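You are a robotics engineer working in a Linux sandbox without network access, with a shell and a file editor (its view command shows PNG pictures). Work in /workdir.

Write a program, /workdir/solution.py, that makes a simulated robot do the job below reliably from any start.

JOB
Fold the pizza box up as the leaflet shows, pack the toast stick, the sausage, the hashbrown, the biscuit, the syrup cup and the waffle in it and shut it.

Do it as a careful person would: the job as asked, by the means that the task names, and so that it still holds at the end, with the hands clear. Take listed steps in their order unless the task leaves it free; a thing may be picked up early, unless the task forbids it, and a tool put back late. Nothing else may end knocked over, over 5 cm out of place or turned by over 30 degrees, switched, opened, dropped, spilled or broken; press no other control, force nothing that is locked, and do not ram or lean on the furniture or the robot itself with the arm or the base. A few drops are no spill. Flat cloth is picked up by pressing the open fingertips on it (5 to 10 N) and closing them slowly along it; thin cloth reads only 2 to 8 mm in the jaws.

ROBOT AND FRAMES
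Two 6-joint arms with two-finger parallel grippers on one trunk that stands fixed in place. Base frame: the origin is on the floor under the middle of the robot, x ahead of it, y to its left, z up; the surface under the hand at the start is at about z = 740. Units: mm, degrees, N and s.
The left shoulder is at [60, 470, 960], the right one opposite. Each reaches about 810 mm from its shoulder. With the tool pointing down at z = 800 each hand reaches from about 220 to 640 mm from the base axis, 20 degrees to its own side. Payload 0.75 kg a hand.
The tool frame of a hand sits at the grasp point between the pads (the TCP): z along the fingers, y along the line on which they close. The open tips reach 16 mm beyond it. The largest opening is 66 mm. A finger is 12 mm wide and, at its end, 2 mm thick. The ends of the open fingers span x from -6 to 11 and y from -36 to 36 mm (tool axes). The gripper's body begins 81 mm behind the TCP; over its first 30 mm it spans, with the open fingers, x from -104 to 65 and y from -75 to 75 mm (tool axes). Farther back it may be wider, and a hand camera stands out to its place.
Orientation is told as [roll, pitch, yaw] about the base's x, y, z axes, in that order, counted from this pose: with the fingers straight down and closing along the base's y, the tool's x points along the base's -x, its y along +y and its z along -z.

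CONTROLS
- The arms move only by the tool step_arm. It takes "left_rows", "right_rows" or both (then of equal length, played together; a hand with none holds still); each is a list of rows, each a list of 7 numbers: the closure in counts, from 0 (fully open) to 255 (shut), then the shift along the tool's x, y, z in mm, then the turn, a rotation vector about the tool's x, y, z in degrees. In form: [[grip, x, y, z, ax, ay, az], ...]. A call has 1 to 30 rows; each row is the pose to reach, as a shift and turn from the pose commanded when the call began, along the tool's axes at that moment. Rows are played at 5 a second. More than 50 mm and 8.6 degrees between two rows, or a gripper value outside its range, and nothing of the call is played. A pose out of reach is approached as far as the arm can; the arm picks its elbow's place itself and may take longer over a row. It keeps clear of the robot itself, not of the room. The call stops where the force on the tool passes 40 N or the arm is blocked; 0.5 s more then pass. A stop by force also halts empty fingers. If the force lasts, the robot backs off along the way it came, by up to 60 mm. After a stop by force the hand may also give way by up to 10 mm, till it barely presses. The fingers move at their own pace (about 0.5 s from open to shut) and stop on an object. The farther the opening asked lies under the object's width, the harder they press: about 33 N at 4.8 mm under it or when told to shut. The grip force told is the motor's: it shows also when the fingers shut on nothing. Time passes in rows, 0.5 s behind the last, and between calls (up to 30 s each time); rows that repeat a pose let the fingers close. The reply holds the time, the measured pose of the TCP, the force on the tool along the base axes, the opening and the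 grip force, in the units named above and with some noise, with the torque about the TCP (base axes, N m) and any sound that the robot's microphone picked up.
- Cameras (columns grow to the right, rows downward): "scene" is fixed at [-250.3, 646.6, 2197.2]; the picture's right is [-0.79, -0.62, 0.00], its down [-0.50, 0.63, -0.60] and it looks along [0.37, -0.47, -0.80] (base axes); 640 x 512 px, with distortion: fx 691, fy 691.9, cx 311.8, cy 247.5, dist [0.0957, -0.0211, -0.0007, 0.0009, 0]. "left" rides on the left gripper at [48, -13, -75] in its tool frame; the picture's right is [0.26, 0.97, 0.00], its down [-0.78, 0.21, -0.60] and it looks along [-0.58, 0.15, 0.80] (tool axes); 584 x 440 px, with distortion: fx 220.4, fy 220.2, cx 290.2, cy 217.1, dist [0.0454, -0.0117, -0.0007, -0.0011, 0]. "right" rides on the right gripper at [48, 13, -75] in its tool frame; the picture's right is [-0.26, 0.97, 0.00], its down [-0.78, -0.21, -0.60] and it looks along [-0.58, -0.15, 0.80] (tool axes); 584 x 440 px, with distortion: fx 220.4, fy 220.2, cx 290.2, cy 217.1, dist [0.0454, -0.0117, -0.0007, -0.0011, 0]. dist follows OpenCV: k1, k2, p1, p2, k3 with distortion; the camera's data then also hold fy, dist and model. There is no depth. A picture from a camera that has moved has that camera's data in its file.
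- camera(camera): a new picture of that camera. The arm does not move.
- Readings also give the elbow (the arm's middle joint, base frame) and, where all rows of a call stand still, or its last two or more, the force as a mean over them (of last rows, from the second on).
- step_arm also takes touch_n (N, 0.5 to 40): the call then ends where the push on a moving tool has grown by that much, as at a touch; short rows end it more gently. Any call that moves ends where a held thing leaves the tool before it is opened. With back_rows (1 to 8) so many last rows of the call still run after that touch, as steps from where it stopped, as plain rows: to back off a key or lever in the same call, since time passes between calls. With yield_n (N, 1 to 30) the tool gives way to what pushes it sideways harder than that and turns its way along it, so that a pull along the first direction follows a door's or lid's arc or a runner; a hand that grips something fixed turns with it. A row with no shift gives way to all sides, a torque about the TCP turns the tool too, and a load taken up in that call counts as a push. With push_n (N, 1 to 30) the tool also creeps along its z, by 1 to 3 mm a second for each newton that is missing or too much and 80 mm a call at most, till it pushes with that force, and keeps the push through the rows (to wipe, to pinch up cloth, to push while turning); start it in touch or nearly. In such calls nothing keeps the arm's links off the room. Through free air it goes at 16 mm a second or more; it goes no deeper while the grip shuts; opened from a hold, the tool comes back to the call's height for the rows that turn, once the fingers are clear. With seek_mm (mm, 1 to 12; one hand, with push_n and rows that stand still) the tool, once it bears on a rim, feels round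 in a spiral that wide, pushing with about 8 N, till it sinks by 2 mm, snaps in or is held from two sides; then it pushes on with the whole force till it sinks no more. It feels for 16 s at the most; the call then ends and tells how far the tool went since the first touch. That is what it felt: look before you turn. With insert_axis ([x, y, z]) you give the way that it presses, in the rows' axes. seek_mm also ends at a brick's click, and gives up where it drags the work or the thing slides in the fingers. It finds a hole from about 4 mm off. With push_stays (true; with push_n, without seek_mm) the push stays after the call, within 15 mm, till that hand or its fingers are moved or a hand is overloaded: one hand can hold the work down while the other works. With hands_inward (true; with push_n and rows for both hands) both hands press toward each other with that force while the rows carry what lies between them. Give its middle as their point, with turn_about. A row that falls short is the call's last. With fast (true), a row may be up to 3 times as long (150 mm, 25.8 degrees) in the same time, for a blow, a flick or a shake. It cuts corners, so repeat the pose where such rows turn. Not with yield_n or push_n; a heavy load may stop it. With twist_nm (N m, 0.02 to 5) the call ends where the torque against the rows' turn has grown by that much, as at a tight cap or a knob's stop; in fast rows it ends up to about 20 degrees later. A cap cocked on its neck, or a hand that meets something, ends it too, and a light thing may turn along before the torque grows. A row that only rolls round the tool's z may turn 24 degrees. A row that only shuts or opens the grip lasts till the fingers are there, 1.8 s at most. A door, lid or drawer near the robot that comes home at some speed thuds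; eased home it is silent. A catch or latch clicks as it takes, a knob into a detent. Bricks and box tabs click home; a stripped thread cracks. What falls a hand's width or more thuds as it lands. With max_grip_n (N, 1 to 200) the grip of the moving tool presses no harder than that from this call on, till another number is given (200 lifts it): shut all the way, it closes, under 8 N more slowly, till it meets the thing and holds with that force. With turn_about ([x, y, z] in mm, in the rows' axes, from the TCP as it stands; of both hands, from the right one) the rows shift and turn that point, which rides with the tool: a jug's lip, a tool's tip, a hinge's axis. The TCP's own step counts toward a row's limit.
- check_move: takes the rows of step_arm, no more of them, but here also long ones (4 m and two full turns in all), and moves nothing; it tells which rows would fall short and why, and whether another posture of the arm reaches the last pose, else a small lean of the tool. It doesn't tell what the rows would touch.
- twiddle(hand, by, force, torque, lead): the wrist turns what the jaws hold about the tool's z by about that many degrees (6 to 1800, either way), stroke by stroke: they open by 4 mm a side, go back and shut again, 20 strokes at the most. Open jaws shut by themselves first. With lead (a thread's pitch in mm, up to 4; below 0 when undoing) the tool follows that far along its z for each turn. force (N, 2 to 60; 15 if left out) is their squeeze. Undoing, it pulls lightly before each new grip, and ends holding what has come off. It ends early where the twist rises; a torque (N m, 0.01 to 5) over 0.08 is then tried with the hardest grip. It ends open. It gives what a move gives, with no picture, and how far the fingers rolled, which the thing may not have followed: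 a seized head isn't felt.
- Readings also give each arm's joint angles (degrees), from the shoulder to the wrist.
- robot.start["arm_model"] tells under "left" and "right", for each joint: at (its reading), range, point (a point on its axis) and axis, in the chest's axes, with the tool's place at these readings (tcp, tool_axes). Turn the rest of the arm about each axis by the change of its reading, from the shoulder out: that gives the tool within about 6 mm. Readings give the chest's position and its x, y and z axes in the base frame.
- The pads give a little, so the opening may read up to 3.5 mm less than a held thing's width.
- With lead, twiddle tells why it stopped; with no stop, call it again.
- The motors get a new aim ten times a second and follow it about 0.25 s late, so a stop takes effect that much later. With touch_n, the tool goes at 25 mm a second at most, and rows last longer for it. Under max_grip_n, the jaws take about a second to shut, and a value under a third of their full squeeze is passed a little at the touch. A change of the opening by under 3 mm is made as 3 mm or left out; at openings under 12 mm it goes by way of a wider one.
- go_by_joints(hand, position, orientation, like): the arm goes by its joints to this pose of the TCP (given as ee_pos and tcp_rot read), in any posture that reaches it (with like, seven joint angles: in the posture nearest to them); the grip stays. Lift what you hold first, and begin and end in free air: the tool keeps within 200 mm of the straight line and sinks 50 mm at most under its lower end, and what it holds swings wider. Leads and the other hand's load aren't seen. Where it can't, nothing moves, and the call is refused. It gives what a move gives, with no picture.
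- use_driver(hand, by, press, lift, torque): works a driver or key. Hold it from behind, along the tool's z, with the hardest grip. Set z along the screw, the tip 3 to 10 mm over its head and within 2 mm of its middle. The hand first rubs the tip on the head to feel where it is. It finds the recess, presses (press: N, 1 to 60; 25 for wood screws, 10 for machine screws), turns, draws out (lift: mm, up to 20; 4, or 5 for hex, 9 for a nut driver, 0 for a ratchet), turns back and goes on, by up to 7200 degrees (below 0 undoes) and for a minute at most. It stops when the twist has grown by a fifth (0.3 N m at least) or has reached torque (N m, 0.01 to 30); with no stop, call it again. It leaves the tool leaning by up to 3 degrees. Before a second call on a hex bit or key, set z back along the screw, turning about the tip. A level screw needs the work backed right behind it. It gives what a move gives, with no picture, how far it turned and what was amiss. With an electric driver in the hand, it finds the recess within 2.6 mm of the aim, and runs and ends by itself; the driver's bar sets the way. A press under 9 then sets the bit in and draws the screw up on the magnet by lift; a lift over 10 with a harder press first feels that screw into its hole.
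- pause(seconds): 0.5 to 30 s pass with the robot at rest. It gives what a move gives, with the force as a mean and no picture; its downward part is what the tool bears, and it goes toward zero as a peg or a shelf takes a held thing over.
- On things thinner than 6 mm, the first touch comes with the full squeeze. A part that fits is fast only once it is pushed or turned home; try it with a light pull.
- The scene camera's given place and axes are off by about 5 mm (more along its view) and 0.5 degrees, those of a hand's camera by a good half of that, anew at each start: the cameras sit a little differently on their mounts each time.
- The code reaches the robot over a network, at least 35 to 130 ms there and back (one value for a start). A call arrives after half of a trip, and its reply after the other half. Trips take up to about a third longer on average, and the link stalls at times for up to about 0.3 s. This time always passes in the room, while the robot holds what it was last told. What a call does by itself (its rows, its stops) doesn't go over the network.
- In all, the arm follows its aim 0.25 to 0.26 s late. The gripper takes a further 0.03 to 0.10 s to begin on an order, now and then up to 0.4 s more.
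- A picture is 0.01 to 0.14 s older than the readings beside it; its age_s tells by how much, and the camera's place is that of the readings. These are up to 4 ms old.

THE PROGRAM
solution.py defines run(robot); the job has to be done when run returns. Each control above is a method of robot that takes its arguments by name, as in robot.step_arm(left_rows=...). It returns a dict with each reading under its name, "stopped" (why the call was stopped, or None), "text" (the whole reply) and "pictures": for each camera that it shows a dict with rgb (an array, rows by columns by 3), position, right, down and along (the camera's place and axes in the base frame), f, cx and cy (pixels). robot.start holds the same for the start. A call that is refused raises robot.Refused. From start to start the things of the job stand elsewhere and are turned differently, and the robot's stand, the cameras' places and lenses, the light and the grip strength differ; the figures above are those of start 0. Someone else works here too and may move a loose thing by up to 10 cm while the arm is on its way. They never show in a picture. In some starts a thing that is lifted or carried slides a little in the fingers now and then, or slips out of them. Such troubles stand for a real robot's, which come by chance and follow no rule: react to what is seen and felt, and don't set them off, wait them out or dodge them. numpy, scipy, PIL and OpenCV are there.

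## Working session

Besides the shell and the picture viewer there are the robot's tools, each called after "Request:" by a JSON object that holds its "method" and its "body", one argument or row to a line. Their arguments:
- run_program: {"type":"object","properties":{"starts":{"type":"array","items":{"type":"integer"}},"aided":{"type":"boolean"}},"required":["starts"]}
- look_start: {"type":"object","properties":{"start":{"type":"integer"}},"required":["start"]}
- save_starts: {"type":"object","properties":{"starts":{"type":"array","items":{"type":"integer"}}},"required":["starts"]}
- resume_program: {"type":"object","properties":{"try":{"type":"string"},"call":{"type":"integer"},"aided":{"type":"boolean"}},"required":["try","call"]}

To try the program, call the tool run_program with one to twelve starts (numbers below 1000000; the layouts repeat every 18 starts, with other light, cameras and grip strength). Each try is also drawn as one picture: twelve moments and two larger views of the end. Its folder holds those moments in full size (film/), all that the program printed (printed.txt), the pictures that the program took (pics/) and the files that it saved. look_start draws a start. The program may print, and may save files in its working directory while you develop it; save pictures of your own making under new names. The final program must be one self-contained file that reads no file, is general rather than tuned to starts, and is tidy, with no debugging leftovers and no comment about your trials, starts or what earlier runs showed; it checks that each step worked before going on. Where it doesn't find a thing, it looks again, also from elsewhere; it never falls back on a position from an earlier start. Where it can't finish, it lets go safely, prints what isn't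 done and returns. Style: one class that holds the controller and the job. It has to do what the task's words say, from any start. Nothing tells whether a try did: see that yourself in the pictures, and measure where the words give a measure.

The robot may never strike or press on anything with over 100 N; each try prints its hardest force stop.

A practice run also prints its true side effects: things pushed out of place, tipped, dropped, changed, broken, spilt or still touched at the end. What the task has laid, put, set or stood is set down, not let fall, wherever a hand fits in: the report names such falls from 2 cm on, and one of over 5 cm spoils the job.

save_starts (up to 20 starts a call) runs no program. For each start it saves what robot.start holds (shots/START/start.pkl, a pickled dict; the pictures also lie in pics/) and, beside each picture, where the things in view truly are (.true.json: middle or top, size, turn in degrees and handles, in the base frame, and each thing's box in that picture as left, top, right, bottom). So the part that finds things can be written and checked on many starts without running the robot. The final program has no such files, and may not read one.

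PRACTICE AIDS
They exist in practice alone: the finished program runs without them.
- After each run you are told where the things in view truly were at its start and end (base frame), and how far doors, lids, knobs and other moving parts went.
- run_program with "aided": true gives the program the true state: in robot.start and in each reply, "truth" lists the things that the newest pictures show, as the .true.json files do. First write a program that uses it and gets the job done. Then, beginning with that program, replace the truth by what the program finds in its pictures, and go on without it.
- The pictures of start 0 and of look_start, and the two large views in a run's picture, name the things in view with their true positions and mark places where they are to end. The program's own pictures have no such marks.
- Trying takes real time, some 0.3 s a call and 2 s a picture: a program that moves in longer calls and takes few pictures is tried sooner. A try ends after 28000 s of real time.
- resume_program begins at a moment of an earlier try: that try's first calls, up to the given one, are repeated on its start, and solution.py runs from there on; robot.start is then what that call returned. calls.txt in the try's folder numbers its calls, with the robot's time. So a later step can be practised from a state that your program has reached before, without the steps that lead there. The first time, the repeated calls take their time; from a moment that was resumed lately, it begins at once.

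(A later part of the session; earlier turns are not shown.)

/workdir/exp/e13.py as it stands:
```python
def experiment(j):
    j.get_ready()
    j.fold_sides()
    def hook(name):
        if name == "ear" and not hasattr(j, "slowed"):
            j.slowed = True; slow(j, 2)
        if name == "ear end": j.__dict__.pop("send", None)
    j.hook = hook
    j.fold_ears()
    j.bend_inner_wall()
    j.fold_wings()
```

View /workdir/v/a.png

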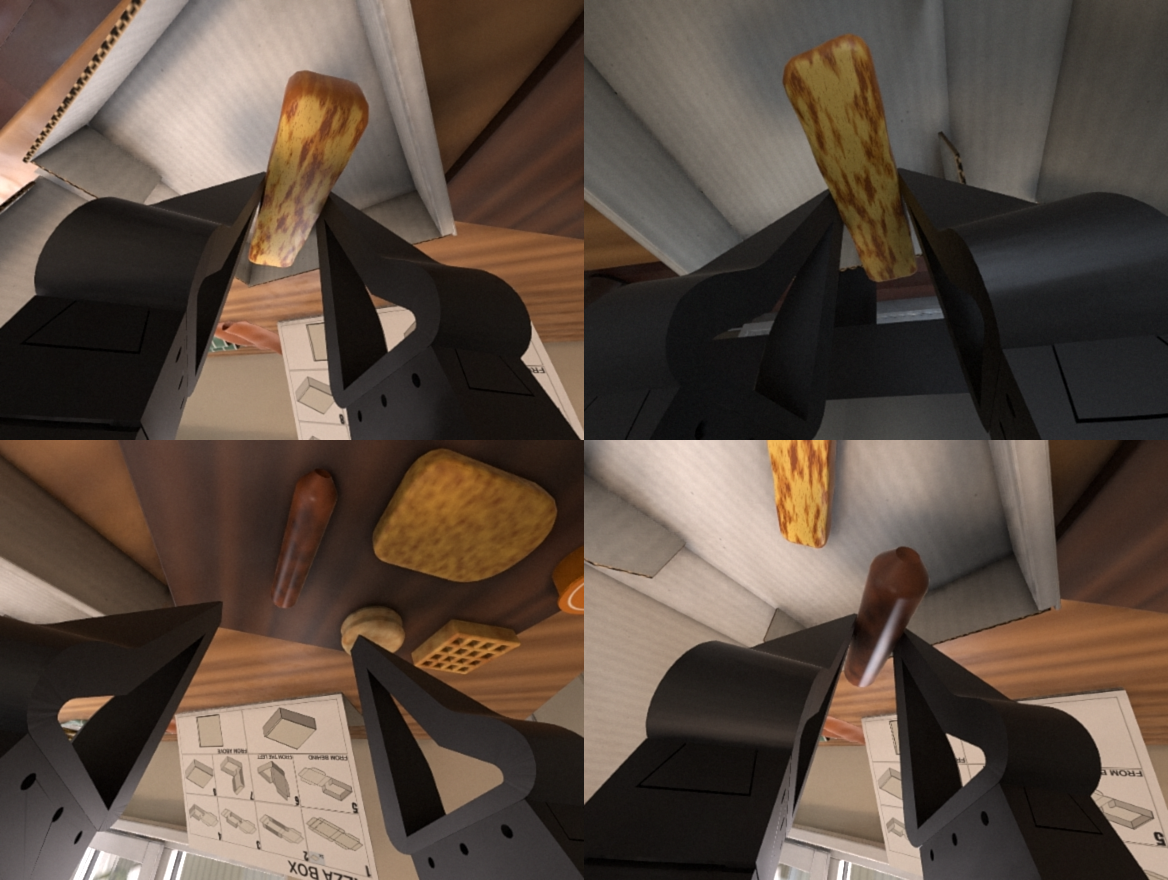

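```bash
cd /workdir; wc -l src/*.py exp/e21.py exp/e17.py exp/e13.py; cat mk.sh; cat src/a_head.py
```

```text
   309 src/a_head.py
   256 src/b_motion.py
   284 src/c_vision.py
   153 src/c_wplace.py
   250 src/d_fold.py
   283 src/e_walls.py
   287 src/f_food.py
    39 src/x_job.py
   159 src/z_dev.py
    33 exp/e21.py
    47 exp/e17.py
    11 exp/e13.py
  2111 total
#!/bin/bash
# usage: mk.sh experiment.py [resume mark files...]
cd /workdir
e=$1; shift
R="["; for m in "$@"; do R="$R'/workdir/$m',"; done; R="$R]"
{ cat src/[a-x]_*.py; echo; echo "RESUME = $R"; cat src/z_dev.py; echo; cat exp/common.py; echo; cat exp/$e; } > solution.py
python3 -m py_compile solution.py
for m in "$@"; do python3 -c "
import pickle;print('$m: resume at call',pickle.load(open('$m','rb'))['calls'])"; done
date
"""Folds a flat pizza box blank, packs six foods into it and shuts it.

Units are mm, degrees and N. A hand's pose is that of its tip: the middle of the line
between the two fingertips. The box frame lies on the table under the middle of the box's
floor, with y toward the front wall, x toward the far side wall and z up.
"""
import re
from collections import namedtuple
from functools import partial
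from itertools import product

import cv2
import numpy as np
from scipy.ndimage import map_coordinates
from scipy.spatial.transform import Rotation

X, Y, Z = np.eye(3)
HANDS = ("left", "right")
TABLE = 740.0

# The arms.
SHOULDER = {"left": np.array([60.0, 470.0, 960.0]), "right": np.array([60.0, -470.0, 960.0])}
MIRROR = {"left": np.array([-1, 1, 1, -1, 1, -1]), "right": np.ones(6)}
UPPER_ARM, FOREARM, HAND_LENGTH = np.array([60.0, 0.0, 300.0]), 300.0, 199.7
JOINT_LOW = np.array([-172, -100, 24, -172, -102, -172])
JOINT_HIGH = np.array([172, 67, 174, 172, 122, 172])
STIFFNESS = np.array([1.4, 5.0, 5.3, 1.4, 2.5, 0.25])  # N m per degree
TIP = np.array([3.0, 0.0, 16.0])
DOWN = np.diag([-1.0, 1.0, -1.0])
OPEN = 66.0
TIP_THICKNESS, TIP_WIDTH = 2.3, 10.0
PIN = 15.0  # the force that pins the card to the table
HULL = np.array([(0, 40, -117, 38), (0, -40, -117, 38), (45, 0, -112, 30), (-80, 0, -115, 26), (0, 0, -50, 25),
                 (0, 0, -170, 45), (0, 0, -220, 50)])  # balls that cover a hand: middle from the tip, radius
STEEPEST = 46.0  # how far the hand leans with a fingertip on the table

PARKED = {"left": np.array([290.0, 470.0, 1000.0]), "right": np.array([190.0, -700.0, 1060.0])}
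BEAM = 200.0  # no part of a hand may come nearer to the robot's frame than this x

# The map of the table.
MAP_CORNER, MAP_SIZE, MAP_STEP = np.array([0.0, -1100.0]), (1000, 1800), 5.0

# The blank: for each panel its parent, a point and the axis of its crease, and its outline.
CARD = 3.0


def mirrored(half):
    return half + [(-x, y) for x, y in half[::-1]]


def blank_panels():
    panels = {
        "floor": (None, (0, 0), X, mirrored([(96.5, 101.5), (96.5, -101.5)])),
        "front": ("floor", (0, 101.5), X, mirrored([(97.8, 154.6), (97.8, 101.5)])),
        "top": ("front", (0, 154.6), X, mirrored([(92.5, 161.4), (96.5, 154.6)])),
        "inner": ("top", (0, 161.4), X, mirrored(
            [(36, 211.5), (37.5, 214.3), (68.5, 214.3), (70, 211.5), (92.5, 211.5), (92.5, 161.4)])),
        "back": ("floor", (0, -101.5), -X, mirrored([(96.5, -101.5), (96.5, -157.2)])),
        "lid": ("back", (0, -157.2), -X, mirrored([(92, -157.2), (92, -346)])),
        "flap": ("lid", (0, -346), -X, mirrored([(87, -346), (75, -391)])),
    }
    for name, s in (("far", 1), ("near", -1)):
        parts = {
            name: ("floor", (96.5, 0), -s * Y, [(96.5, 98), (149.7, 98), (149.7, -98), (96.5, -98)]),
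            name + " front ear": (name, (0, 98), X, [
                (99.7, 98), (99.7, 157), (138, 157), (148, 137.5), (148, 98)]),
            name + " back ear": (name, (0, -98), -X, [
                (148, -98), (148, -140), (138, -160.3), (99.7, -160.3), (99.7, -98)]),
            name + " wing": ("lid", (92, 0), -s * Y, [
                (92, -162), (104, -166), (120, -181.5), (136, -208), (136, -323), (92, -340.5)]),
        }
        for part, (parent, (x, y), axis, outline) in parts.items():
            panels[part] = (parent, (s * x, y), axis, [(s * a, b) for a, b in outline][::s])
    return panels


PANELS = blank_panels()
SIDES = {"near": -1, "far": 1}
CREASES = [name for name in PANELS if name != "floor"]
SLOTS = [[(s * 35, 97.6), (s * 35, 92), (s * 71, 92), (s * 71, 97.6)][::s] for s in (1, -1)]

FLAT = 8.0  # a panel under this angle has no gap for a fingertip
HOLD = 15.0  # how long a crease is held bent so that it sets
# Panels that are stood up: length, wanted angle, least angle, and how far they are bent over for that.
STANDING = {"near": (53.2, 84, 76, 156), "far": (53.2, 84, 76, 156), "wing": (44, 85, 78, 155),
            "flap": (45, 92, 88, 165), "inner": (53.5, 75, 58, 150)}

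# The board and the foods: size, radius of the corners, colour beside the table's wood, and grain.
Thing = namedtuple("Thing", "size corner tint grain")
THINGS = {
    "board": Thing((190, 300, 12), 0, (-0.03, -0.16, -0.48), 0.03),
    "toast stick": Thing((99, 27, 20), 3, (-0.02, 0.3, 0.32), 0.09),
    "sausage": Thing((85, 20, 20), 9, (0.19, -0.06, -0.45), 0.07),
    "hashbrown": Thing((80, 48, 17), 14, (0.01, 0.33, 0.27), 0.04),
    "biscuit": Thing((51, 51, 24), 25.5, (-0.12, -0.03, 0.46), 0.03),
    "syrup cup": Thing((46, 46, 22), 23, (0.23, 0.5, 0.0), 0.06),
    "waffle": Thing((55, 55, 17), 2, (0.03, 0.25, 0.0), 0.14),
}
# Where the foods go in the box, lengthwise along its x. This leaves room for the fingers, the wings and the flap.
PACKING = {"toast stick": (-30, -52), "sausage": (-35, -11), "hashbrown": (-36, 44),
           "biscuit": (53, -60), "syrup cup": (50, -4), "waffle": (44, 52)}
CARRY = TABLE + 74  # the fingertips' height at which a food passes over the walls

# Where each quantity sits in the estimator's state.
JOINTS = {"left": slice(0, 6), "right": slice(6, 12)}
MOUNT = {"left": slice(12, 15), "right": slice(15, 18)}
SCENE, BOX, WOBBLE = slice(18, 24), slice(24, 27), slice(27, 33)
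FOLD = {name: 33 + i for i, name in enumerate(CREASES)}
STATE_SIZE = 33 + len(CREASES)


Crease = namedtuple("Crease", "origin out sense tilt lean")
Fit = namedtuple("Fit", "state covariance right wrong")  # with the numbers of edge points that fit and that lie on wood
Transfer = namedtuple("Transfer", "cost name hand take put goal")  # take and put are grips: yaw, lean and roll


class Failed(Exception):
    """A step of the job could not be done."""


def vec(*values):
    return np.array(values, float)


def unit(v):
    return v / (np.linalg.norm(v, axis=-1, keepdims=True) + 1e-12)


def turn(rotvec):
    """The rotation matrix of a rotation vector in degrees."""
    return cv2.Rodrigues(np.radians(np.asarray(rotvec, float)))[0]


def turn_of(matrix):
    return Rotation.from_matrix(matrix).as_rotvec(degrees=True)


def from_rpy(rpy):
    return Rotation.from_euler("xyz", rpy, degrees=True).as_matrix() @ DOWN


def to_rpy(matrix):
    return Rotation.from_matrix(matrix @ DOWN).as_euler("xyz", degrees=True)


def wrap(angle, period=360.0):
    return (angle + period / 2) % period - period / 2


def excess(value):
    return np.maximum(value, 0)


def lasting(angle, held=0.0):
    """The angle to which a crease springs back once it was bent that far for so many seconds."""
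    return (0.66 - 0.1 * np.exp(-held / 8)) * (angle - 13.4)


def links(hand, q):
    """The elbow, the wrist, the tip, the tool's axes and the six joint axes."""
    q = q * MIRROR[hand]
    base = turn(Z * q[0])
    fore = base @ turn(Y * (q[1] + q[2]))
    rolled = fore @ turn(Z * q[3])
    tool = rolled @ turn(Y * q[4]) @ turn(Z * q[5])
    elbow = SHOULDER[hand] + base @ turn(Y * q[1]) @ UPPER_ARM
    wrist = elbow + fore[:, 2] * FOREARM
    axes = np.array([Z, base[:, 1], base[:, 1], fore[:, 2], rolled[:, 1], tool[:, 2]])
    return elbow, wrist, wrist + tool @ (TIP + Z * HAND_LENGTH), tool, axes * MIRROR[hand][:, None]


def forward(hand, q):
    return links(hand, q)[2:4]


def hull(tip, tool):
    return tip + HULL[:, :3] @ tool.T


def arm_balls(hand, q, width):
    """Balls that cover the fingers, the hand and the forearm: their middles and radii."""
    elbow, wrist, tip, tool, _ = links(hand, q)
    fingers = [(0, s * (width + thickness) / 2, -depth, max(thickness / 2, 4.5))
               for depth, thickness in ((4, 4), (13, 7.5), (24, 12), (37, 17), (52, 23), (70, 26)) for s in (1, -1)]
    balls = np.vstack([fingers, HULL[HULL[:, 2] < -80]])
    return (np.vstack([tip + balls[:, :3] @ tool.T, np.linspace(wrist, elbow, 6)[1:]]),
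            np.r_[balls[:, 3], np.full(5, 45)])


def outline_distance(places, size, corner):
    """How far places lie outside a rectangle with round corners about the origin; below zero inside it."""
    beyond = np.abs(places[..., :2]) - np.asarray(size)[..., :2] / 2 + np.asarray(corner)[..., None]
    return np.linalg.norm(excess(beyond), axis=-1) + np.minimum(beyond.max(-1), 0) - corner


def clearance(middles, radii, solids):
    """The least gap between some balls and some slabs: (axes, middles, sizes, corner radii)."""
    axes, places, sizes, corners = solids
    local = np.einsum("bsi,sij->bsj", middles[:, None] - places, axes)
    aside, above = outline_distance(local, sizes, corners), np.abs(local[..., 2]) - sizes[:, 2] / 2
    return ((np.hypot(excess(aside), excess(above)) + np.minimum(np.maximum(aside, above), 0)).min(1) - radii).min()


def symmetry(name):
    """The least turn after which a thing looks the same."""
    (length, width, _), corner = THINGS[name][:2]
    return 180 if length != width else 90 if corner < width / 2 else 15


def inverse(hand, tip, tool, like=None):
    """Joint angles for a pose, the wrist's nearest to `like`; None beyond the arm's reach."""
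    wrist = tip - tool @ (TIP + Z * HAND_LENGTH) - SHOULDER[hand]
    upper = np.linalg.norm(UPPER_ARM)
    cosine = (wrist @ wrist - upper ** 2 - FOREARM ** 2) / (2 * upper * FOREARM)
    if abs(cosine) > 1:
        return None
    bend = np.arccos(cosine)
    lean = (np.arctan2(np.hypot(*wrist[:2]), wrist[2])
            - np.arctan2(FOREARM * np.sin(bend), upper + FOREARM * cosine))
    crook = np.arctan2(UPPER_ARM[0], UPPER_ARM[2])
    arm = np.degrees([np.arctan2(wrist[1], wrist[0]), lean - crook, bend + crook])
    m = (turn(Z * arm[0]) @ turn(Y * (arm[1] + arm[2]))).T @ tool
    roll, pitch, spin = np.degrees([np.arctan2(m[1, 2], m[0, 2]), np.arccos(np.clip(m[2, 2], -1, 1)),
                                    np.arctan2(m[2, 1], -m[2, 0])])
    ways = [np.r_[arm, roll, pitch, spin] * MIRROR[hand],
            np.r_[arm, wrap(roll + 180), -pitch, wrap(spin + 180)] * MIRROR[hand]]
    if like is None:
        return min(ways, key=lambda q: abs(q[3]))
    return min(ways, key=lambda q: np.abs(q - like)[3:].sum())


def pixels(picture, points):
    """Where points, given in the camera's axes, lie in its picture."""
    depth = np.maximum(points[..., 2], 1e-3)
    x, y = points[..., 0] / depth, points[..., 1] / depth
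    r = np.minimum(x * x + y * y, 4)
    k1, k2, p1, p2, k3 = picture["dist"]
    gain = 1 + r * (k1 + r * (k2 + r * k3))
    return np.stack([picture["f"] * (x * gain + 2 * p1 * x * y + p2 * (r + 2 * x * x)) + picture["cx"],
                     picture["fy"] * (y * gain + p1 * (r + 2 * y * y) + 2 * p2 * x * y) + picture["cy"]], -1)


def in_view(points):
    return np.hypot(points[..., 0], points[..., 1]) < 1.9 * points[..., 2]


def camera_axes(picture):
    return np.array([picture["right"], picture["down"], picture["along"]], float).T


def sample(image, where):
    return map_coordinates(image, [where[..., 1], where[..., 0]], order=1, mode="nearest")


def depth_map(mask):
    """How far inside a mask of the table each place lies; below zero outside it."""
    inner, outer = (cv2.distanceTransform(np.uint8(m), cv2.DIST_L2, 5) for m in (mask, ~mask))
    return (inner - outer) * MAP_STEP


def on_map(image, places):
    return sample(image, ((places[..., :2] - MAP_CORNER) / MAP_STEP)[..., ::-1])


def family(name):
    """A panel and all that hang on it."""
    return [name] + [other for child in CREASES if PANELS[child][0] == name for other in family(child)]


def panel_poses(state):
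    """For each panel, the rotation and shift from the flat blank to the base frame."""
    x, y, yaw = state[BOX]
    poses = {"floor": (turn(Z * yaw), vec(x, y, TABLE))}
    for name in CREASES:
        parent, (px, py), axis, _ = PANELS[name]
        rotation, shift = poses[parent]
        pivot = vec(px, py, CARD / 2)
        folded = rotation @ turn(axis * state[FOLD[name]])
        poses[name] = (folded, shift + rotation @ pivot - folded @ pivot)
    return poses


def box_edges():
    """Points along the panels' edges: panel, place, direction, outward normal, and the fold that must be
    bent for a crease to show as an edge (-1 for a cut edge)."""
    names, places, ways, folds = [], [], [], []
    outlines = [(name, PANELS[name][3]) for name in PANELS] + [("floor", slot) for slot in SLOTS]
    for name, outline in outlines:
        for a, b in zip(outline, outline[1:] + outline[:1]):
            a, b = vec(*a, 0), vec(*b, 0)
            length = np.linalg.norm(b - a)
            if length < 9:
                continue
            way = (b - a) / length
            for s in np.linspace(3, length - 3, int(length / 5) + 1):
                beyond = a + way * s + np.cross(Z, way) * 1.0
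                joined = [key for key, other in PANELS.items() if key != name
                          and cv2.pointPolygonTest(np.float32(other[3]), tuple(beyond[:2]), False) >= 0]
                if not joined or name in ("front", "top", "lid", *SIDES) and "ear" not in joined[0]:
                    names.append(name)
                    places.append(a + way * s)
                    ways.append(way)
                    folds.append(FOLD[name if joined[0] == PANELS[name][0] else joined[0]] if joined else -1)
    return np.array(names), np.array(places), np.array(ways), np.cross(Z, ways), np.array(folds)


EDGE_PANEL, EDGE_PLACE, EDGE_WAY, EDGE_OUT, EDGE_FOLD = box_edges()
```

```bash
cd /workdir; cat src/b_motion.py
```

```text
class PizzaBoxJob:
    """The arms' controller, the estimator of arms and box, and the job."""

    def __init__(self, robot):
        self.robot = robot
        self.reading = robot.start
        self.state = np.zeros(STATE_SIZE)
        spread = np.full(STATE_SIZE, 1e-3)
        for hand in HANDS:
            spread[JOINTS[hand]] = [0.7, 0.6, 0.6, 2.2, 2.2, 2.5]
            spread[MOUNT[hand]] = 0.35
        spread[SCENE] = [6, 6, 8, 0.5, 0.5, 0.5]
        self.covariance = np.diag(spread ** 2)
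        self.camera_shift = {hand: np.zeros(3) for hand in HANDS}
        self.command = {}
        self.aim = {}
        self.trend = {hand: np.zeros(6) for hand in HANDS}
        self.trim = {hand: np.zeros(6) for hand in HANDS}
        self.effort = {hand: np.zeros(6) for hand in HANDS}
        self.width = {hand: OPEN for hand in HANDS}
        self.force = {hand: np.zeros(3) for hand in HANDS}
        self.load = {hand: np.zeros(3) for hand in HANDS}
        self.squeeze = 200.0
        self.carrying = False
        self.room = self.support = None
        self.things = {}  # for the board and each food: x, y, the height it lies at, and its turn

    # ------------------------------------------------------------------ the arms

    def call(self, control, **arguments):
        reply = getattr(self.robot, control)(**arguments)
        if "left_ee_pos" in reply:
            self.reading = reply
        return reply

    def read_pose(self, hand):
        tool = from_rpy(self.reading[hand + "_tcp_rot"])
        return vec(*self.reading[hand + "_ee_pos"]) + tool @ TIP, tool

    def read_joints(self, hand):
        rough = np.delete(vec(*self.reading[hand + "_joint angles"]), 2)
        fine = inverse(hand, *self.read_pose(hand), like=rough)
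        return rough if fine is None else fine

    def joints(self, hand):
        """The true joint angles, as far as they are known."""
        return self.read_joints(hand) + self.state[JOINTS[hand]]

    def pose(self, hand):
        return forward(hand, self.joints(hand))

    def leeway(self, hand, q):
        """How far each joint is from its limits; below zero for a pose that is out of reach."""
        if q is None:
            return -np.ones(6)
        read = q - self.state[JOINTS[hand]]
        return np.minimum(read - JOINT_LOW, JOINT_HIGH - read)

    def reaches(self, hand, tip, tool, margin=4.0):
        return self.leeway(hand, inverse(hand, tip, tool)).min() > margin

    def order(self, hand, tip, tool):
        """Commands a pose outright; rows count from the commanded pose, which a stop leaves unknown for both hands."""
        self.command[hand] = tip, tool
        self.call("go_by_joints", hand=hand, position=list(map(float, tip - tool @ TIP)),
                  orientation=list(map(float, to_rpy(tool))))

    def anchor(self, hand):
        self.aim[hand], self.force[hand], self.effort[hand] = self.joints(hand), np.zeros(3), np.zeros(6)
        self.order(hand, *self.read_pose(hand))

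    def motor_pose(self, hand, q, force, trend):
        """The pose to command so that the soft joints, moving with that trend, are at q and exert the force."""
        elbow, wrist, tip, _, axes = links(hand, q)
        reach = np.hypot(*(wrist - SHOULDER[hand])[:2])
        sag = vec(0, 0.0024 * reach, 0.37, 0, 0, 0)
        friction = vec(0.15, 0.15 + 0.0014 * reach, 0.48, 0.2, 0.27, 0.17)
        pivots = np.array([SHOULDER[hand]] * 2 + [elbow] + [wrist] * 3)
        torque = np.cross(axes, tip - pivots) @ force / 1000
        lead = friction * trend - sag + torque / STIFFNESS + self.trim[hand] + self.effort[hand]
        return forward(hand, q - self.state[JOINTS[hand]] + lead)

    def play(self, tracks, trend=None):
        """Plays, for each hand, a list of (joint angles, opening, force), one entry a row.

        The lead that overcomes the joints' friction is taken back at the end: a joint that rests has none.
        """
        count = max(len(track) for track in tracks.values()) + 2
        poses = {}
        for hand, track in tracks.items():
            poses[hand] = []
            for k, (q, width, force) in enumerate(track + track[-1:] * (count - len(track))):
                if k < len(track):
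                    self.trend[hand] = np.clip((q - self.aim[hand]) / 0.04, -1, 1) if trend is None else trend
                self.aim[hand], self.width[hand], self.force[hand] = q, width, force
                poses[hand].append((*self.motor_pose(hand, q, force, self.trend[hand] * (k <= len(track))), width))
        rows = [{hand: poses[hand][i] for hand in tracks} for i in range(count)]
        while rows:
            batch, last = [], self.command
            while rows and len(batch) < 30:
                now = rows[0]
                parts = 1 + int(max(max(np.linalg.norm(now[h][0] - last[h][0]) / 47,
                                        np.linalg.norm(turn_of(last[h][1].T @ now[h][1])) / 8.4) for h in tracks))
                last = {h: (*self.between(last[h], now[h], 1 / parts), now[h][2]) for h in tracks}
                if any(np.linalg.norm(turn_of(self.command[h][1].T @ last[h][1])) > 150 for h in tracks):
                    break
                batch.append(last)
                rows = rows[parts == 1:]
            rows = batch[self.send(batch):] + rows

    def send(self, batch):
        """Sends one call's rows; tells how many of them were played."""
        arguments = {}
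        for hand in batch[0]:
            tip, tool = self.command[hand]
            arguments[hand + "_rows"] = [
                [float(np.clip(255 * (1 - width / OPEN), 0, 255)),
                 *map(float, (p - r @ TIP - tip + tool @ TIP) @ tool), *map(float, turn_of(tool.T @ r))]
                for p, r, width in (row[hand] for row in batch)]
        reply = self.call("step_arm", max_grip_n=self.squeeze, **arguments)
        stop, played = reply["stopped"] or "", len(batch)
        if "left the tool" in stop and not self.carrying:
            played = int(re.search(r"row (\d+)", stop).group(1))
        elif stop or "out of reach" in reply["text"]:
            for hand in HANDS:
                self.anchor(hand)
            raise Failed("the arm stopped short: " + (stop or "out of reach"))
        self.command.update({hand: pose[:2] for hand, pose in batch[played - 1].items()})
        if stop:
            for hand in HANDS:
                self.order(hand, *self.command[hand])
        return played

    @staticmethod
    def between(a, b, share):
        return a[0] + (b[0] - a[0]) * share, a[1] @ turn(turn_of(a[1].T @ b[1]) * share)

    def track(self, hand, waypoints, speed, start=None, least=1):
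        """Rows along straight lines through waypoints: (tip, tool[, opening[, force]])."""
        q, width, force = start or (self.aim[hand], self.width[hand], self.force[hand])
        here = forward(hand, q)
        rows = []
        for tip, tool, *rest in waypoints:
            new_width = rest[0] if rest and rest[0] is not None else width
            new_force = rest[1] if len(rest) > 1 else np.zeros(3)
            count = max(least, int(np.ceil(max(np.linalg.norm(tip - here[0]) / speed,
                                               np.linalg.norm(turn_of(here[1].T @ tool)) / 7.5))))
            for k in range(1, count + 1):
                q = inverse(hand, *self.between(here, (tip, tool), k / count), like=q)
                if self.leeway(hand, q).min() < 0:
                    raise Failed(f"the {hand} hand can't reach {np.round(tip)}")
                rows.append((q, width + (new_width - width) * k / count, force + (new_force - force) * k / count))
            here, width, force = (tip, tool), new_width, new_force
        return rows

    def move(self, hand, *waypoints, speed=35.0):
        self.play({hand: self.track(hand, waypoints, speed)})

    def settle(self, hand, tolerance=1.2, tries=4):
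        """In free air, trims the command till the tip rests where it was aimed."""
        for _ in range(tries):
            if np.linalg.norm(self.pose(hand)[0] - forward(hand, self.aim[hand])[0]) < tolerance:
                break
            error = self.aim[hand] - self.joints(hand)
            away = np.abs(error) > [0.05, 0.07, 0.08, 0.2, 0.15, 0.3]
            onward = away & (np.sign(error) * self.trend[hand] > 0.9)
            self.trim[hand] += np.clip(error, -1, 1) * np.where(onward, 0.9, 0.4 * away)
            self.play({hand: [(self.aim[hand], self.width[hand], self.force[hand])]}, np.sign(error) * away)

    def strive(self, hand):
        """Under a load, asks more of the joints that have given way; tells how far off the tip is."""
        limit = vec(3.5, 1.5, 1.2, 1.5, 1.0, 2.0)
        self.effort[hand] = np.clip(self.effort[hand] + 0.9 * (self.aim[hand] - self.joints(hand)), -limit, limit)
        return np.linalg.norm(self.pose(hand)[0] - forward(hand, self.aim[hand])[0])

    def grip(self, hand, width, rows=1):
        self.play({hand: [(self.aim[hand], width, self.force[hand])] * rows})

    def strain(self, hand, poses, alone=False):
        """How awkward a series of poses is for the arm: near its limits, with the wrist straight, or close to the
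        robot's frame or the other hand, which is parked for work done alone."""
        q, cost, other = None, 0.0, HANDS[hand == "left"]
        other = hull(*((PARKED[other], DOWN) if alone else self.pose(other)))
        for tip, tool, *_ in poses:
            q = inverse(hand, tip, tool, like=q)
            room = self.leeway(hand, q)
            if room.min() < 4:
                return np.inf
            balls = hull(tip, tool)
            gap = (np.linalg.norm(balls[:, None] - other, axis=2) - HULL[:, 3] - HULL[:, 3:]).min()
            cost = max(cost, excess(20 - room).sum() + 2 * excess(20 - abs(q[4])) + 2 * excess(20 - gap)
                       + excess(BEAM - (balls[:, 0] - HULL[:, 3]).min()))
        return cost + abs(inverse(hand, *poses[0][:2])[5] - self.aim[hand][5]) / 60

    def crossing(self, hand, start, goal, height, arch):
        """Joint angles from one posture to another, with the tip at least that high and in an arch above that."""
        way = [forward(hand, start + (goal - start) * k / 20) for k in range(21)]
        count = 1 + int(arch / 25 + 20 * max(
            max(np.linalg.norm(b[0] - a[0]) / 42, np.linalg.norm(turn_of(a[1].T @ b[1])) / 7.5) for a, b in zip(way, way[1:])))
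        path = []
        for share in np.linspace(0, 1, count + 1)[1:-1]:
            q = start + (goal - start) * share
            _, wrist, place, axes, _ = links(hand, q)
            lift = excess(height - place[2]) + arch * np.sqrt(np.sin(np.pi * share))
            radial = (wrist - SHOULDER[hand]) * [1, 1, 0]
            reach = np.sqrt(excess(max(np.linalg.norm(wrist - SHOULDER[hand]), 575) ** 2
                                   - (wrist[2] + lift - SHOULDER[hand][2]) ** 2))
            lifted = inverse(hand, place + Z * lift - unit(radial) * excess(np.linalg.norm(radial) - reach), axes, like=q)
            path.append(lifted if self.leeway(hand, lifted).min() > 0 else q)
        return path + [goal]

    def travel(self, hand, tip, tool, width=None, height=TABLE + 110):
        """Goes up to a height, over by the joints (in an arch where the lid is in the way) and straight down to a pose."""
        here, axes = forward(hand, self.aim[hand])
        self.effort[hand] = np.zeros(6)
        width = self.width[hand] if width is None else width
        rows = self.track(hand, [(here + Z * max(height - here[2], 0), axes)], 45) if here[2] < height - 5 else []
        start, opening = (rows[-1][0] if rows else self.aim[hand]), self.width[hand]
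        above = tip + Z * max(height - tip[2], 0)
        goal = inverse(hand, above, tool)
        if self.leeway(hand, goal).min() < 0:
            raise Failed(f"the {hand} hand can't reach {np.round(tip)}")
        lid = self.solids(family("lid"))
        path = max((self.crossing(hand, start, goal, min(height, above[2]), arch)
                    for arch in ((0, 70, 140, 210) if self.state[FOLD["back"]] > 15 else (0,))),
                   key=lambda path: round(min(25, *(clearance(*arm_balls(hand, q, OPEN), lid) for q in path)) / 4))
        rows += [(q, opening + (width - opening) * (k + 1) / len(path), np.zeros(3)) for k, q in enumerate(path)]
        self.play({hand: rows + self.track(hand, [(tip, tool, width)], 30, start=rows[-1])})

    def regulate(self, hand, force, most=9.0):
        """Trims what is asked of the joints toward that force on the world; tells how much push is missing."""
        miss = vec(*self.reading[hand + "_contact_force"]) + force
        miss[:2] -= np.clip(miss[:2], -1.5, 1.5)
        self.force[hand] = self.force[hand] + np.clip(miss * [0.5, 0.5, 0.8], -most, most)
        return -miss[2]

    def bear(self, hand, waypoints, force, speed=7.0, rows=14):
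        """Goes through waypoints while the fingertips bear on the card, in the end with that force."""
        track = self.track(hand, waypoints, speed)
        rise = (force - self.load[hand]) / len(track)
        for k in range(0, len(track), rows):
            part = track[k:k + rows]
            self.play({hand: [(q, width, self.force[hand] + rise * (i + 1)) for i, (q, width, _) in enumerate(part)]})
            self.load[hand] = self.load[hand] + rise * len(part)
            self.regulate(hand, self.load[hand], 4.0)

    def press(self, hand, pose, push):
        """Comes down to a pose and presses till the force is there."""
        self.load[hand] = -Z * push
        track = self.track(hand, [pose], 6)
        self.play({hand: track + [(*track[-1][:2], -Z * push * share) for share in (0, 0.5, 1)]})
        for _ in range(6):
            if abs(self.regulate(hand, -Z * push)) < 3.5:
                return
            self.grip(hand, self.width[hand])
        raise Failed(f"the {hand} hand finds nothing to press on")
```

```bash
cd /workdir; cat src/e_walls.py
```

```text
    # ------------------------------------------------------------------ the front wall

    def outside(self, sense, slant, y, z, lean, width):
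        """The left hand's pose with its outer fingertip there, leaning out over the front wall and along it."""
        axes = turn(self.way(-lean, 0, 0)) @ turn(self.way(0, -slant, 0))
        across, along = axes @ self.way(0, 1, 0), axes @ -Z
        return (self.at(0, y, z) - across * width / 2,
                np.array([np.cross(across * sense, along), across * sense, along]).T, width)

    def holding_floor(self, height=0.0):
        """The right hand's pose with both fingertips on the back of the floor."""
        return self.at(0, -62, CARD + 1.5 + height), self.tool((0, 0.4, -1), (-1, 0, 0)), 56.0

    def front_cost(self, spot):
        """The cost of working on the front wall with the left hand, while the right one holds the floor."""
        wall = spot(0, 101.5)
        ahead, toward = spot(0, 102.5) - wall, SHOULDER["left"][:2] - wall
        reach = np.linalg.norm(toward, axis=1)
        bearing = np.degrees(np.arctan2(ahead[:, 0] * toward[:, 1] - ahead[:, 1] * toward[:, 0], (ahead * toward).sum(1)))
        return (0.4 * excess(reach - 540) + 2 * excess(reach - 690) + 1.2 * excess(np.abs(bearing - 35) - 8)
                + 2 * excess(BEAM + 105 - np.minimum(wall[:, 0], spot(0, -100)[:, 0] + 10))
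                + 3 * excess(15 - on_map(self.room, spot(0, 175))) + 3 * excess(25 - on_map(self.support, spot(0, 165))))

    def survey_left(self):
        """Learns how the left hand and its camera sit, from views of the box's front."""
        toward = (self.at(0, 100, 0) - SHOULDER["left"]) * [1, 1, 0]
        out, pictures = unit(toward), []
        for back, side, lean, yaw, height in ((150, 0, 10, 0, 170), (110, 50, 30, 60, 160), (110, -10, 30, -60, 160),
                                              (50, 20, 38, -90, 150), (50, 20, 38, 90, 150)):
            tip = SHOULDER["left"] + out * min(np.linalg.norm(toward) - back, 560 + 3.3 * lean) + np.cross(Z, out) * side
            tool = turn(np.cross(out, Z) * lean) @ turn(Z * (np.degrees(np.arctan2(out[1], out[0])) + yaw)) @ DOWN
            self.travel("left", vec(max(tip[0], BEAM + 130), tip[1], TABLE + height), tool, height=0)
            pictures.append(self.shoot("left"))
        self.sight_fingers(pictures)
        for picture in pictures:
            self.observe(picture)

    def fold_front(self):
        """The left hand raises the front wall, rolls the inner wall over the ears and clamps the two together."""
        def arc(radius, angle):
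            a = np.radians(angle)
            return 101.5 + radius * np.cos(a), 1.5 + radius * np.sin(a), 33 + 9 * (angle / 90) ** 2, OPEN

        rise = [arc(*place) for place in ((49, 16), (47, 30), (46, 45), (46, 60), (46, 72), (45.5, 82), (45, 88))]
        over = [(103, 39, 45, OPEN), (103, 32, 48, OPEN)] + [(103, 32, 48, width) for width in (48, 40, 34, 29, 25)]

        def cost(sense, slant):
            return (self.strain("left", [self.outside(sense, slant, *step) for step in [arc(60, 0)] + rise + over])
                    + abs(slant) / 2 + excess(BEAM + 105 + 1.7 * slant - self.at(0, 100, 0)[0]) / 2)

        sense, slant = min(product((1, -1), range(-16, 25, 4)), key=lambda way: cost(*way))
        self.log("front", sense, slant, cost(sense, slant))
        if cost(sense, slant) == np.inf:
            raise Failed("the left hand can't reach the front wall")
        outside = partial(self.outside, sense, slant)
        self.travel("left", *outside(175, 80, 33, OPEN))
        self.look("left")
        self.travel("right", *self.holding_floor(12))
        self.settle("right")
        self.press("right", self.holding_floor(), 18)
        held = self.pose("right")[0] - self.at(0, 0, 0)

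        def fingertip():
            """Where the outer fingertip is from the wall's crease; the box is where the right hand holds it."""
            self.state[BOX][:2] = (self.pose("right")[0] - held)[:2]
            return self.local(self.fingertips("left", sense)[1])[1:] - [101.5, 1.5]

        def go(step):
            fingertip()
            self.move("left", outside(*step), speed=4)
            self.tell(f"go {np.round(step)} {fingertip() + [101.5, 1.5]}", "left")

        def slip_under():
            for y in np.arange(165, 149, -3.0):
                self.move("left", (*outside(y, low, 33, OPEN), -Z), speed=3)
                self.tell(f"feel {y} {fingertip()}", "left")
                if fingertip()[0] + 101.5 > y + 3.5:
                    return False
            return True

        self.move("left", outside(190, 60, 33, OPEN), outside(174, 10, 33, OPEN), speed=14)
        self.settle("left")
        self.press("left", outside(171, 1.2, 33, OPEN), 7)
        low = fingertip()[1] + 2
        for count in range(4):
            self.move("left", outside(169, low + 0.5, 33, OPEN), speed=4)
            if slip_under():
                break
            for angles in ((0, 2, 4, 7), (10, 14, 18), (23, 28, 33), (38, 43, 48)):
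                radius = np.linalg.norm(fingertip())
                self.move("left", *[(*outside(*arc(radius, a)), turn(self.way(a, 0, 0)) @ self.way(0, -7, 2))
                                    for a in angles], speed=5)
                self.tell(f"lift {fingertip()}", "left")
            self.move("left", *[outside(*arc(*place)) for place in ((64, 35), (68, 20), (69, 6))], speed=6)
        else:
            raise Failed("the front wall doesn't come up")
        for step in rise + rise[-1:]:
            go(step)
            self.strive("left")
        self.peek("up")
        self.hook("up")
        self.squeeze = 16.0
        self.effort["left"][:] = 0
        for step, down in zip(over, (3, 4, 3, 4, 6, 8, 10)):
            fingertip()
            self.move("left", (*outside(*step), self.way(0, -4, -down)), speed=2)
            self.tell(f"over {step} {fingertip() + [101.5, 1.5]}", "left")
        self.hook("pinched")

        def pushing(y, z):
            return self.at(0, y - 3.7, z), turn(self.way(42, 0, 0)) @ self.tool(-Z, -X), 40.0

        self.move("right", self.holding_floor(4), speed=3)
        self.tell("let go", "left")
        self.move("right", self.holding_floor(55), pushing(58, 56), speed=14)
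        self.settle("right")
        for y, z in ((62, 38), (70, 28), (80, 21), (90, 17), (94, 16)):
            self.move("right", (*pushing(y, z), self.way(0, 1, 0) * np.interp(y, [60, 94], [0, 5])), speed=4)
            self.tell(f"push {y} {z}")
        self.hook("pushed", outside, pushing)

    # ------------------------------------------------------------------ the lid

    def lid_pose(self, back, lid):
        """The lid's rotation and shift with the back wall and the lid folded that far."""
        state = self.state.copy()
        state[[FOLD["back"], FOLD["lid"]]] = back, lid
        return panel_poses(state)["lid"]

    def back_cost(self, spot):
        """The cost of holding the tray with the left hand while the right one works on the lid."""
        reach = np.linalg.norm(spot(0, 20) - SHOULDER["left"][:2], axis=1)
        return (0.3 * excess(reach - 580) + 2 * excess(reach - 690) + 2 * excess(BEAM + 110 - spot(0, 20)[:, 0])
                + 3 * excess(90 - on_map(self.support, spot(0, 0)))
                + self.upright_cost(spot(88, -80), 0) + self.upright_cost(spot(-88, -80), 90)
                + np.minimum(*(self.upright_cost(spot(s * 92, 65), 90) + self.upright_cost(spot(s * 92, -330), 80)
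                               for s in (1, -1))))

    def pin_tray(self):
        """The left hand reaches over the front wall and presses both fingertips on the floor."""
        def pose(sense, y, lean, yaw, height=0.0):
            return (self.at(0, y, CARD + 2 + height),
                    turn(Z * yaw) @ turn(self.way(-lean, 0, 0)) @ self.tool(-Z, X * sense), OPEN)

        way = min(product((1, -1), (30,), (30, 38), range(-40, 41, 10)), key=lambda way: self.strain(
            "left", [pose(*way, 70), pose(*way)]) + abs(way[2] - 38) / 5 + abs(way[3]) / 10)
        self.log("pin tray", way)
        self.travel("left", *pose(*way, 12))
        self.settle("left")
        self.press("left", pose(*way), 20)
        return partial(pose, *way)

    def tuck_ear(self, side):
        """Squeezes a back ear toward its side wall, so that it no longer sticks out over the back wall."""
        s = SIDES[side]

        def pose(sense, angle, radius, height=0.0):
            cos, sin = np.cos(np.radians(angle)), np.sin(np.radians(angle))
            behind = self.at(s * (96.5 - radius * sin + 3 * cos), -98 - radius * cos - 3 * sin, 12 + height)
            outside = self.at(s * np.interp(angle, [80, 160], [120, 108]), -57, 12 + height)
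            return self.spanning(behind + unit(outside - behind) * min(np.linalg.norm(outside - behind), OPEN),
                                 behind, -Z, sense)

        sweep = ((45, 24), (80, 27), (110, 31), (135, 35), (163, 38))
        pose = partial(pose, min((1, -1), key=lambda sense: self.strain("right", [pose(sense, *step) for step in sweep])))
        self.travel("right", *pose(*sweep[0], 55))
        self.settle("right")
        self.move("right", pose(*sweep[0]), speed=9)
        self.peek("behind ear")
        self.squeeze = 15.0
        self.move("right", *[pose(*step) for step in sweep[1:]], speed=5)
        self.peek("tucked")
        self.call("pause", seconds=HOLD)
        self.move("right", *[pose(*step) for step in sweep[-2:0:-1]], speed=8)
        self.move("right", pose(*sweep[1], 60), speed=20)
        self.peek("ear free")
        self.state[FOLD[side + " back ear"]] = 92

    def raise_back(self):
        """Takes a wing between the fingers and bends first the back wall and then the lid, so that the lid stays up."""
        def pose(s, sense, back, lid, width=0.0, height=0.0):
            rotation, shift = self.lid_pose(back, lid)
            return (rotation @ vec(s * 90.5, -262, 22 + height) + shift,
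                    rotation @ turn(X * 45) @ turn(Y * -3 * s) @ turn(Z * 90 * sense) @ DOWN, width)

        up = [(back, 3) for back in np.linspace(8, 86, 9)]
        over = list(np.linspace(up[-1], (34, 58), 6)[1:])
        way = min(product((1, -1), (1, -1)), key=lambda way: self.strain(
            "right", [pose(*way, *angles) for angles in [(0, 0)] + up + over]))
        self.log("wing", way, self.strain("right", [pose(*way, *angles) for angles in [(0, 0)] + up + over]))
        pose = partial(pose, *way)
        self.travel("right", *pose(0, 0, 40, 45))
        self.settle("right")
        self.move("right", pose(0, 0, 40), speed=12)
        self.squeeze = 14.0
        self.grip("right", 0, rows=5)
        self.peek("wing held")
        if not 0.8 < self.opening() < 5:
            raise Failed("the wing isn't between the fingers")
        for swing in (up, over):
            for angles in swing:
                self.move("right", pose(*angles), speed=8)
                self.strive("right")
                self.peek(f"swing {np.round(angles)}")
            self.call("pause", seconds=HOLD)
        self.move("right", pose(40, 40), pose(42, 26), speed=8)
        self.peek("lowered")
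        self.grip("right", 30, rows=2)
        self.peek("let go")
        tip, tool, _ = pose(42, 26)
        self.move("right", (tip - tool[:, 2] * 70, tool), speed=15)
        self.peek("lid free")
        self.expect_lid(35, 30)

    def lid_angle(self):
        """How far the lid has turned from the table; it is shut at 180."""
        return self.state[FOLD["back"]] + self.state[FOLD["lid"]]

    def expect_lid(self, back, lid):
        self.state[[FOLD["back"], FOLD["lid"]]] = back, lid
        self.forget([FOLD["back"], FOLD["lid"]], [4, 15])
        self.forget(BOX, [6, 6, 2])

    def pushing(self, sense, angle, gap=0.0):
        """The right hand's pose with both fingertips on the lid's outer face, when the lid has turned that far."""
        back = np.interp(angle, [0, 65, 130, 165], [0, 35, 78, 89])
        rotation, shift = self.lid_pose(back, angle - back)
        along, lean = (np.interp(angle, [90, 140], ends) for ends in ((155, 110), (8, 20)))
        return (rotation @ vec(0, -157.2 - along, 4 - gap) + shift,
                turn(self.way(lean, 0, 0)) @ self.tool(-Z, X * sense), 50.0)

    def guiding(self, sense, slant, lean, y, z, width=OPEN):
        """The left hand's pose with the back of its inner fingertip there, before the flap."""
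        tip, tool, _ = self.outside(sense, slant, y, z, lean, width)
        return tip + tool[:, 1] * sense * (width + TIP_THICKNESS), tool, width

    def shut_lid(self):
        """The right hand pushes the lid over and down, while the left one guides the flap in behind the front wall."""
        rotation, shift = self.lid_pose(*self.state[[FOLD["back"], FOLD["lid"]]])
        edge = rotation @ vec(0, -346, 0) + shift
        angles = np.linspace(min(self.lid_angle() + 8, 140), 142, 7)
        sense = min((1, -1), key=lambda sense: self.strain("right", [self.pushing(sense, a) for a in (*angles, 180)]))
        pushing = partial(self.pushing, sense)
        tuck = ((140, 125), (122, 116), (84, 66))
        way = min(product((1, -1), range(-24, 25, 8), (30, 38)), key=lambda way: self.strain(
            "left", [self.guiding(*way, *place) for place in tuck]) + abs(way[1]) / 2 + way[2])
        guiding = partial(self.guiding, *way)
        self.log("shut", sense, way, self.lid_angle())
        self.travel("left", *guiding(*tuck[0]))
        self.glance(self.shoot("left"))
        self.move("left", guiding(125, 60, 15), guiding(114, 32, 15), speed=14)
        self.settle("left")
        self.move("left", guiding(105, 32, 15), speed=4)
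        behind = edge + self.way(0, -45, -22) if self.lid_angle() < 100 else pushing(angles[0], 50)[0]
        self.travel("right", behind, *pushing(angles[0])[1:], height=edge[2] + 70)
        for angle in angles:
            self.move("right", pushing(angle), speed=8)
            self.peek(f"push {angle:.0f}", "left")
        self.move("left", guiding(135, 45, 15), guiding(*tuck[0]), guiding(*tuck[1]), speed=14)
        self.move("right", pushing(155), speed=4)
        self.settle("right", tries=2)
        self.peek("push 155", "left")
        self.settle("left")
        self.snap("left", "before")
        self.hook("tuck", guiding)
        self.move("left", guiding(*tuck[2]), speed=4)
        self.settle("left", tries=2)
        self.snap("left", "tucked"); self.tell("tucked", "left")
        for angle in (162, 168, 174):
            self.move("right", pushing(angle), speed=3)
            self.peek(f"push {angle:.0f}", "left")
        self.snap("left", "in")
        self.move("left", guiding(105, 72), guiding(140, 100), speed=8)
        self.peek("left off", "left")
        self.press("right", pushing(180), 6)
        self.peek("pressed", "left")
        self.call("pause", seconds=HOLD)
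        self.move("right", pushing(180, 14), speed=3)
        self.peek("eased", "left")
        self.move("right", pushing(180, 100), speed=15)
        self.peek("released", "left")
        self.expect_lid(88, 91)
```

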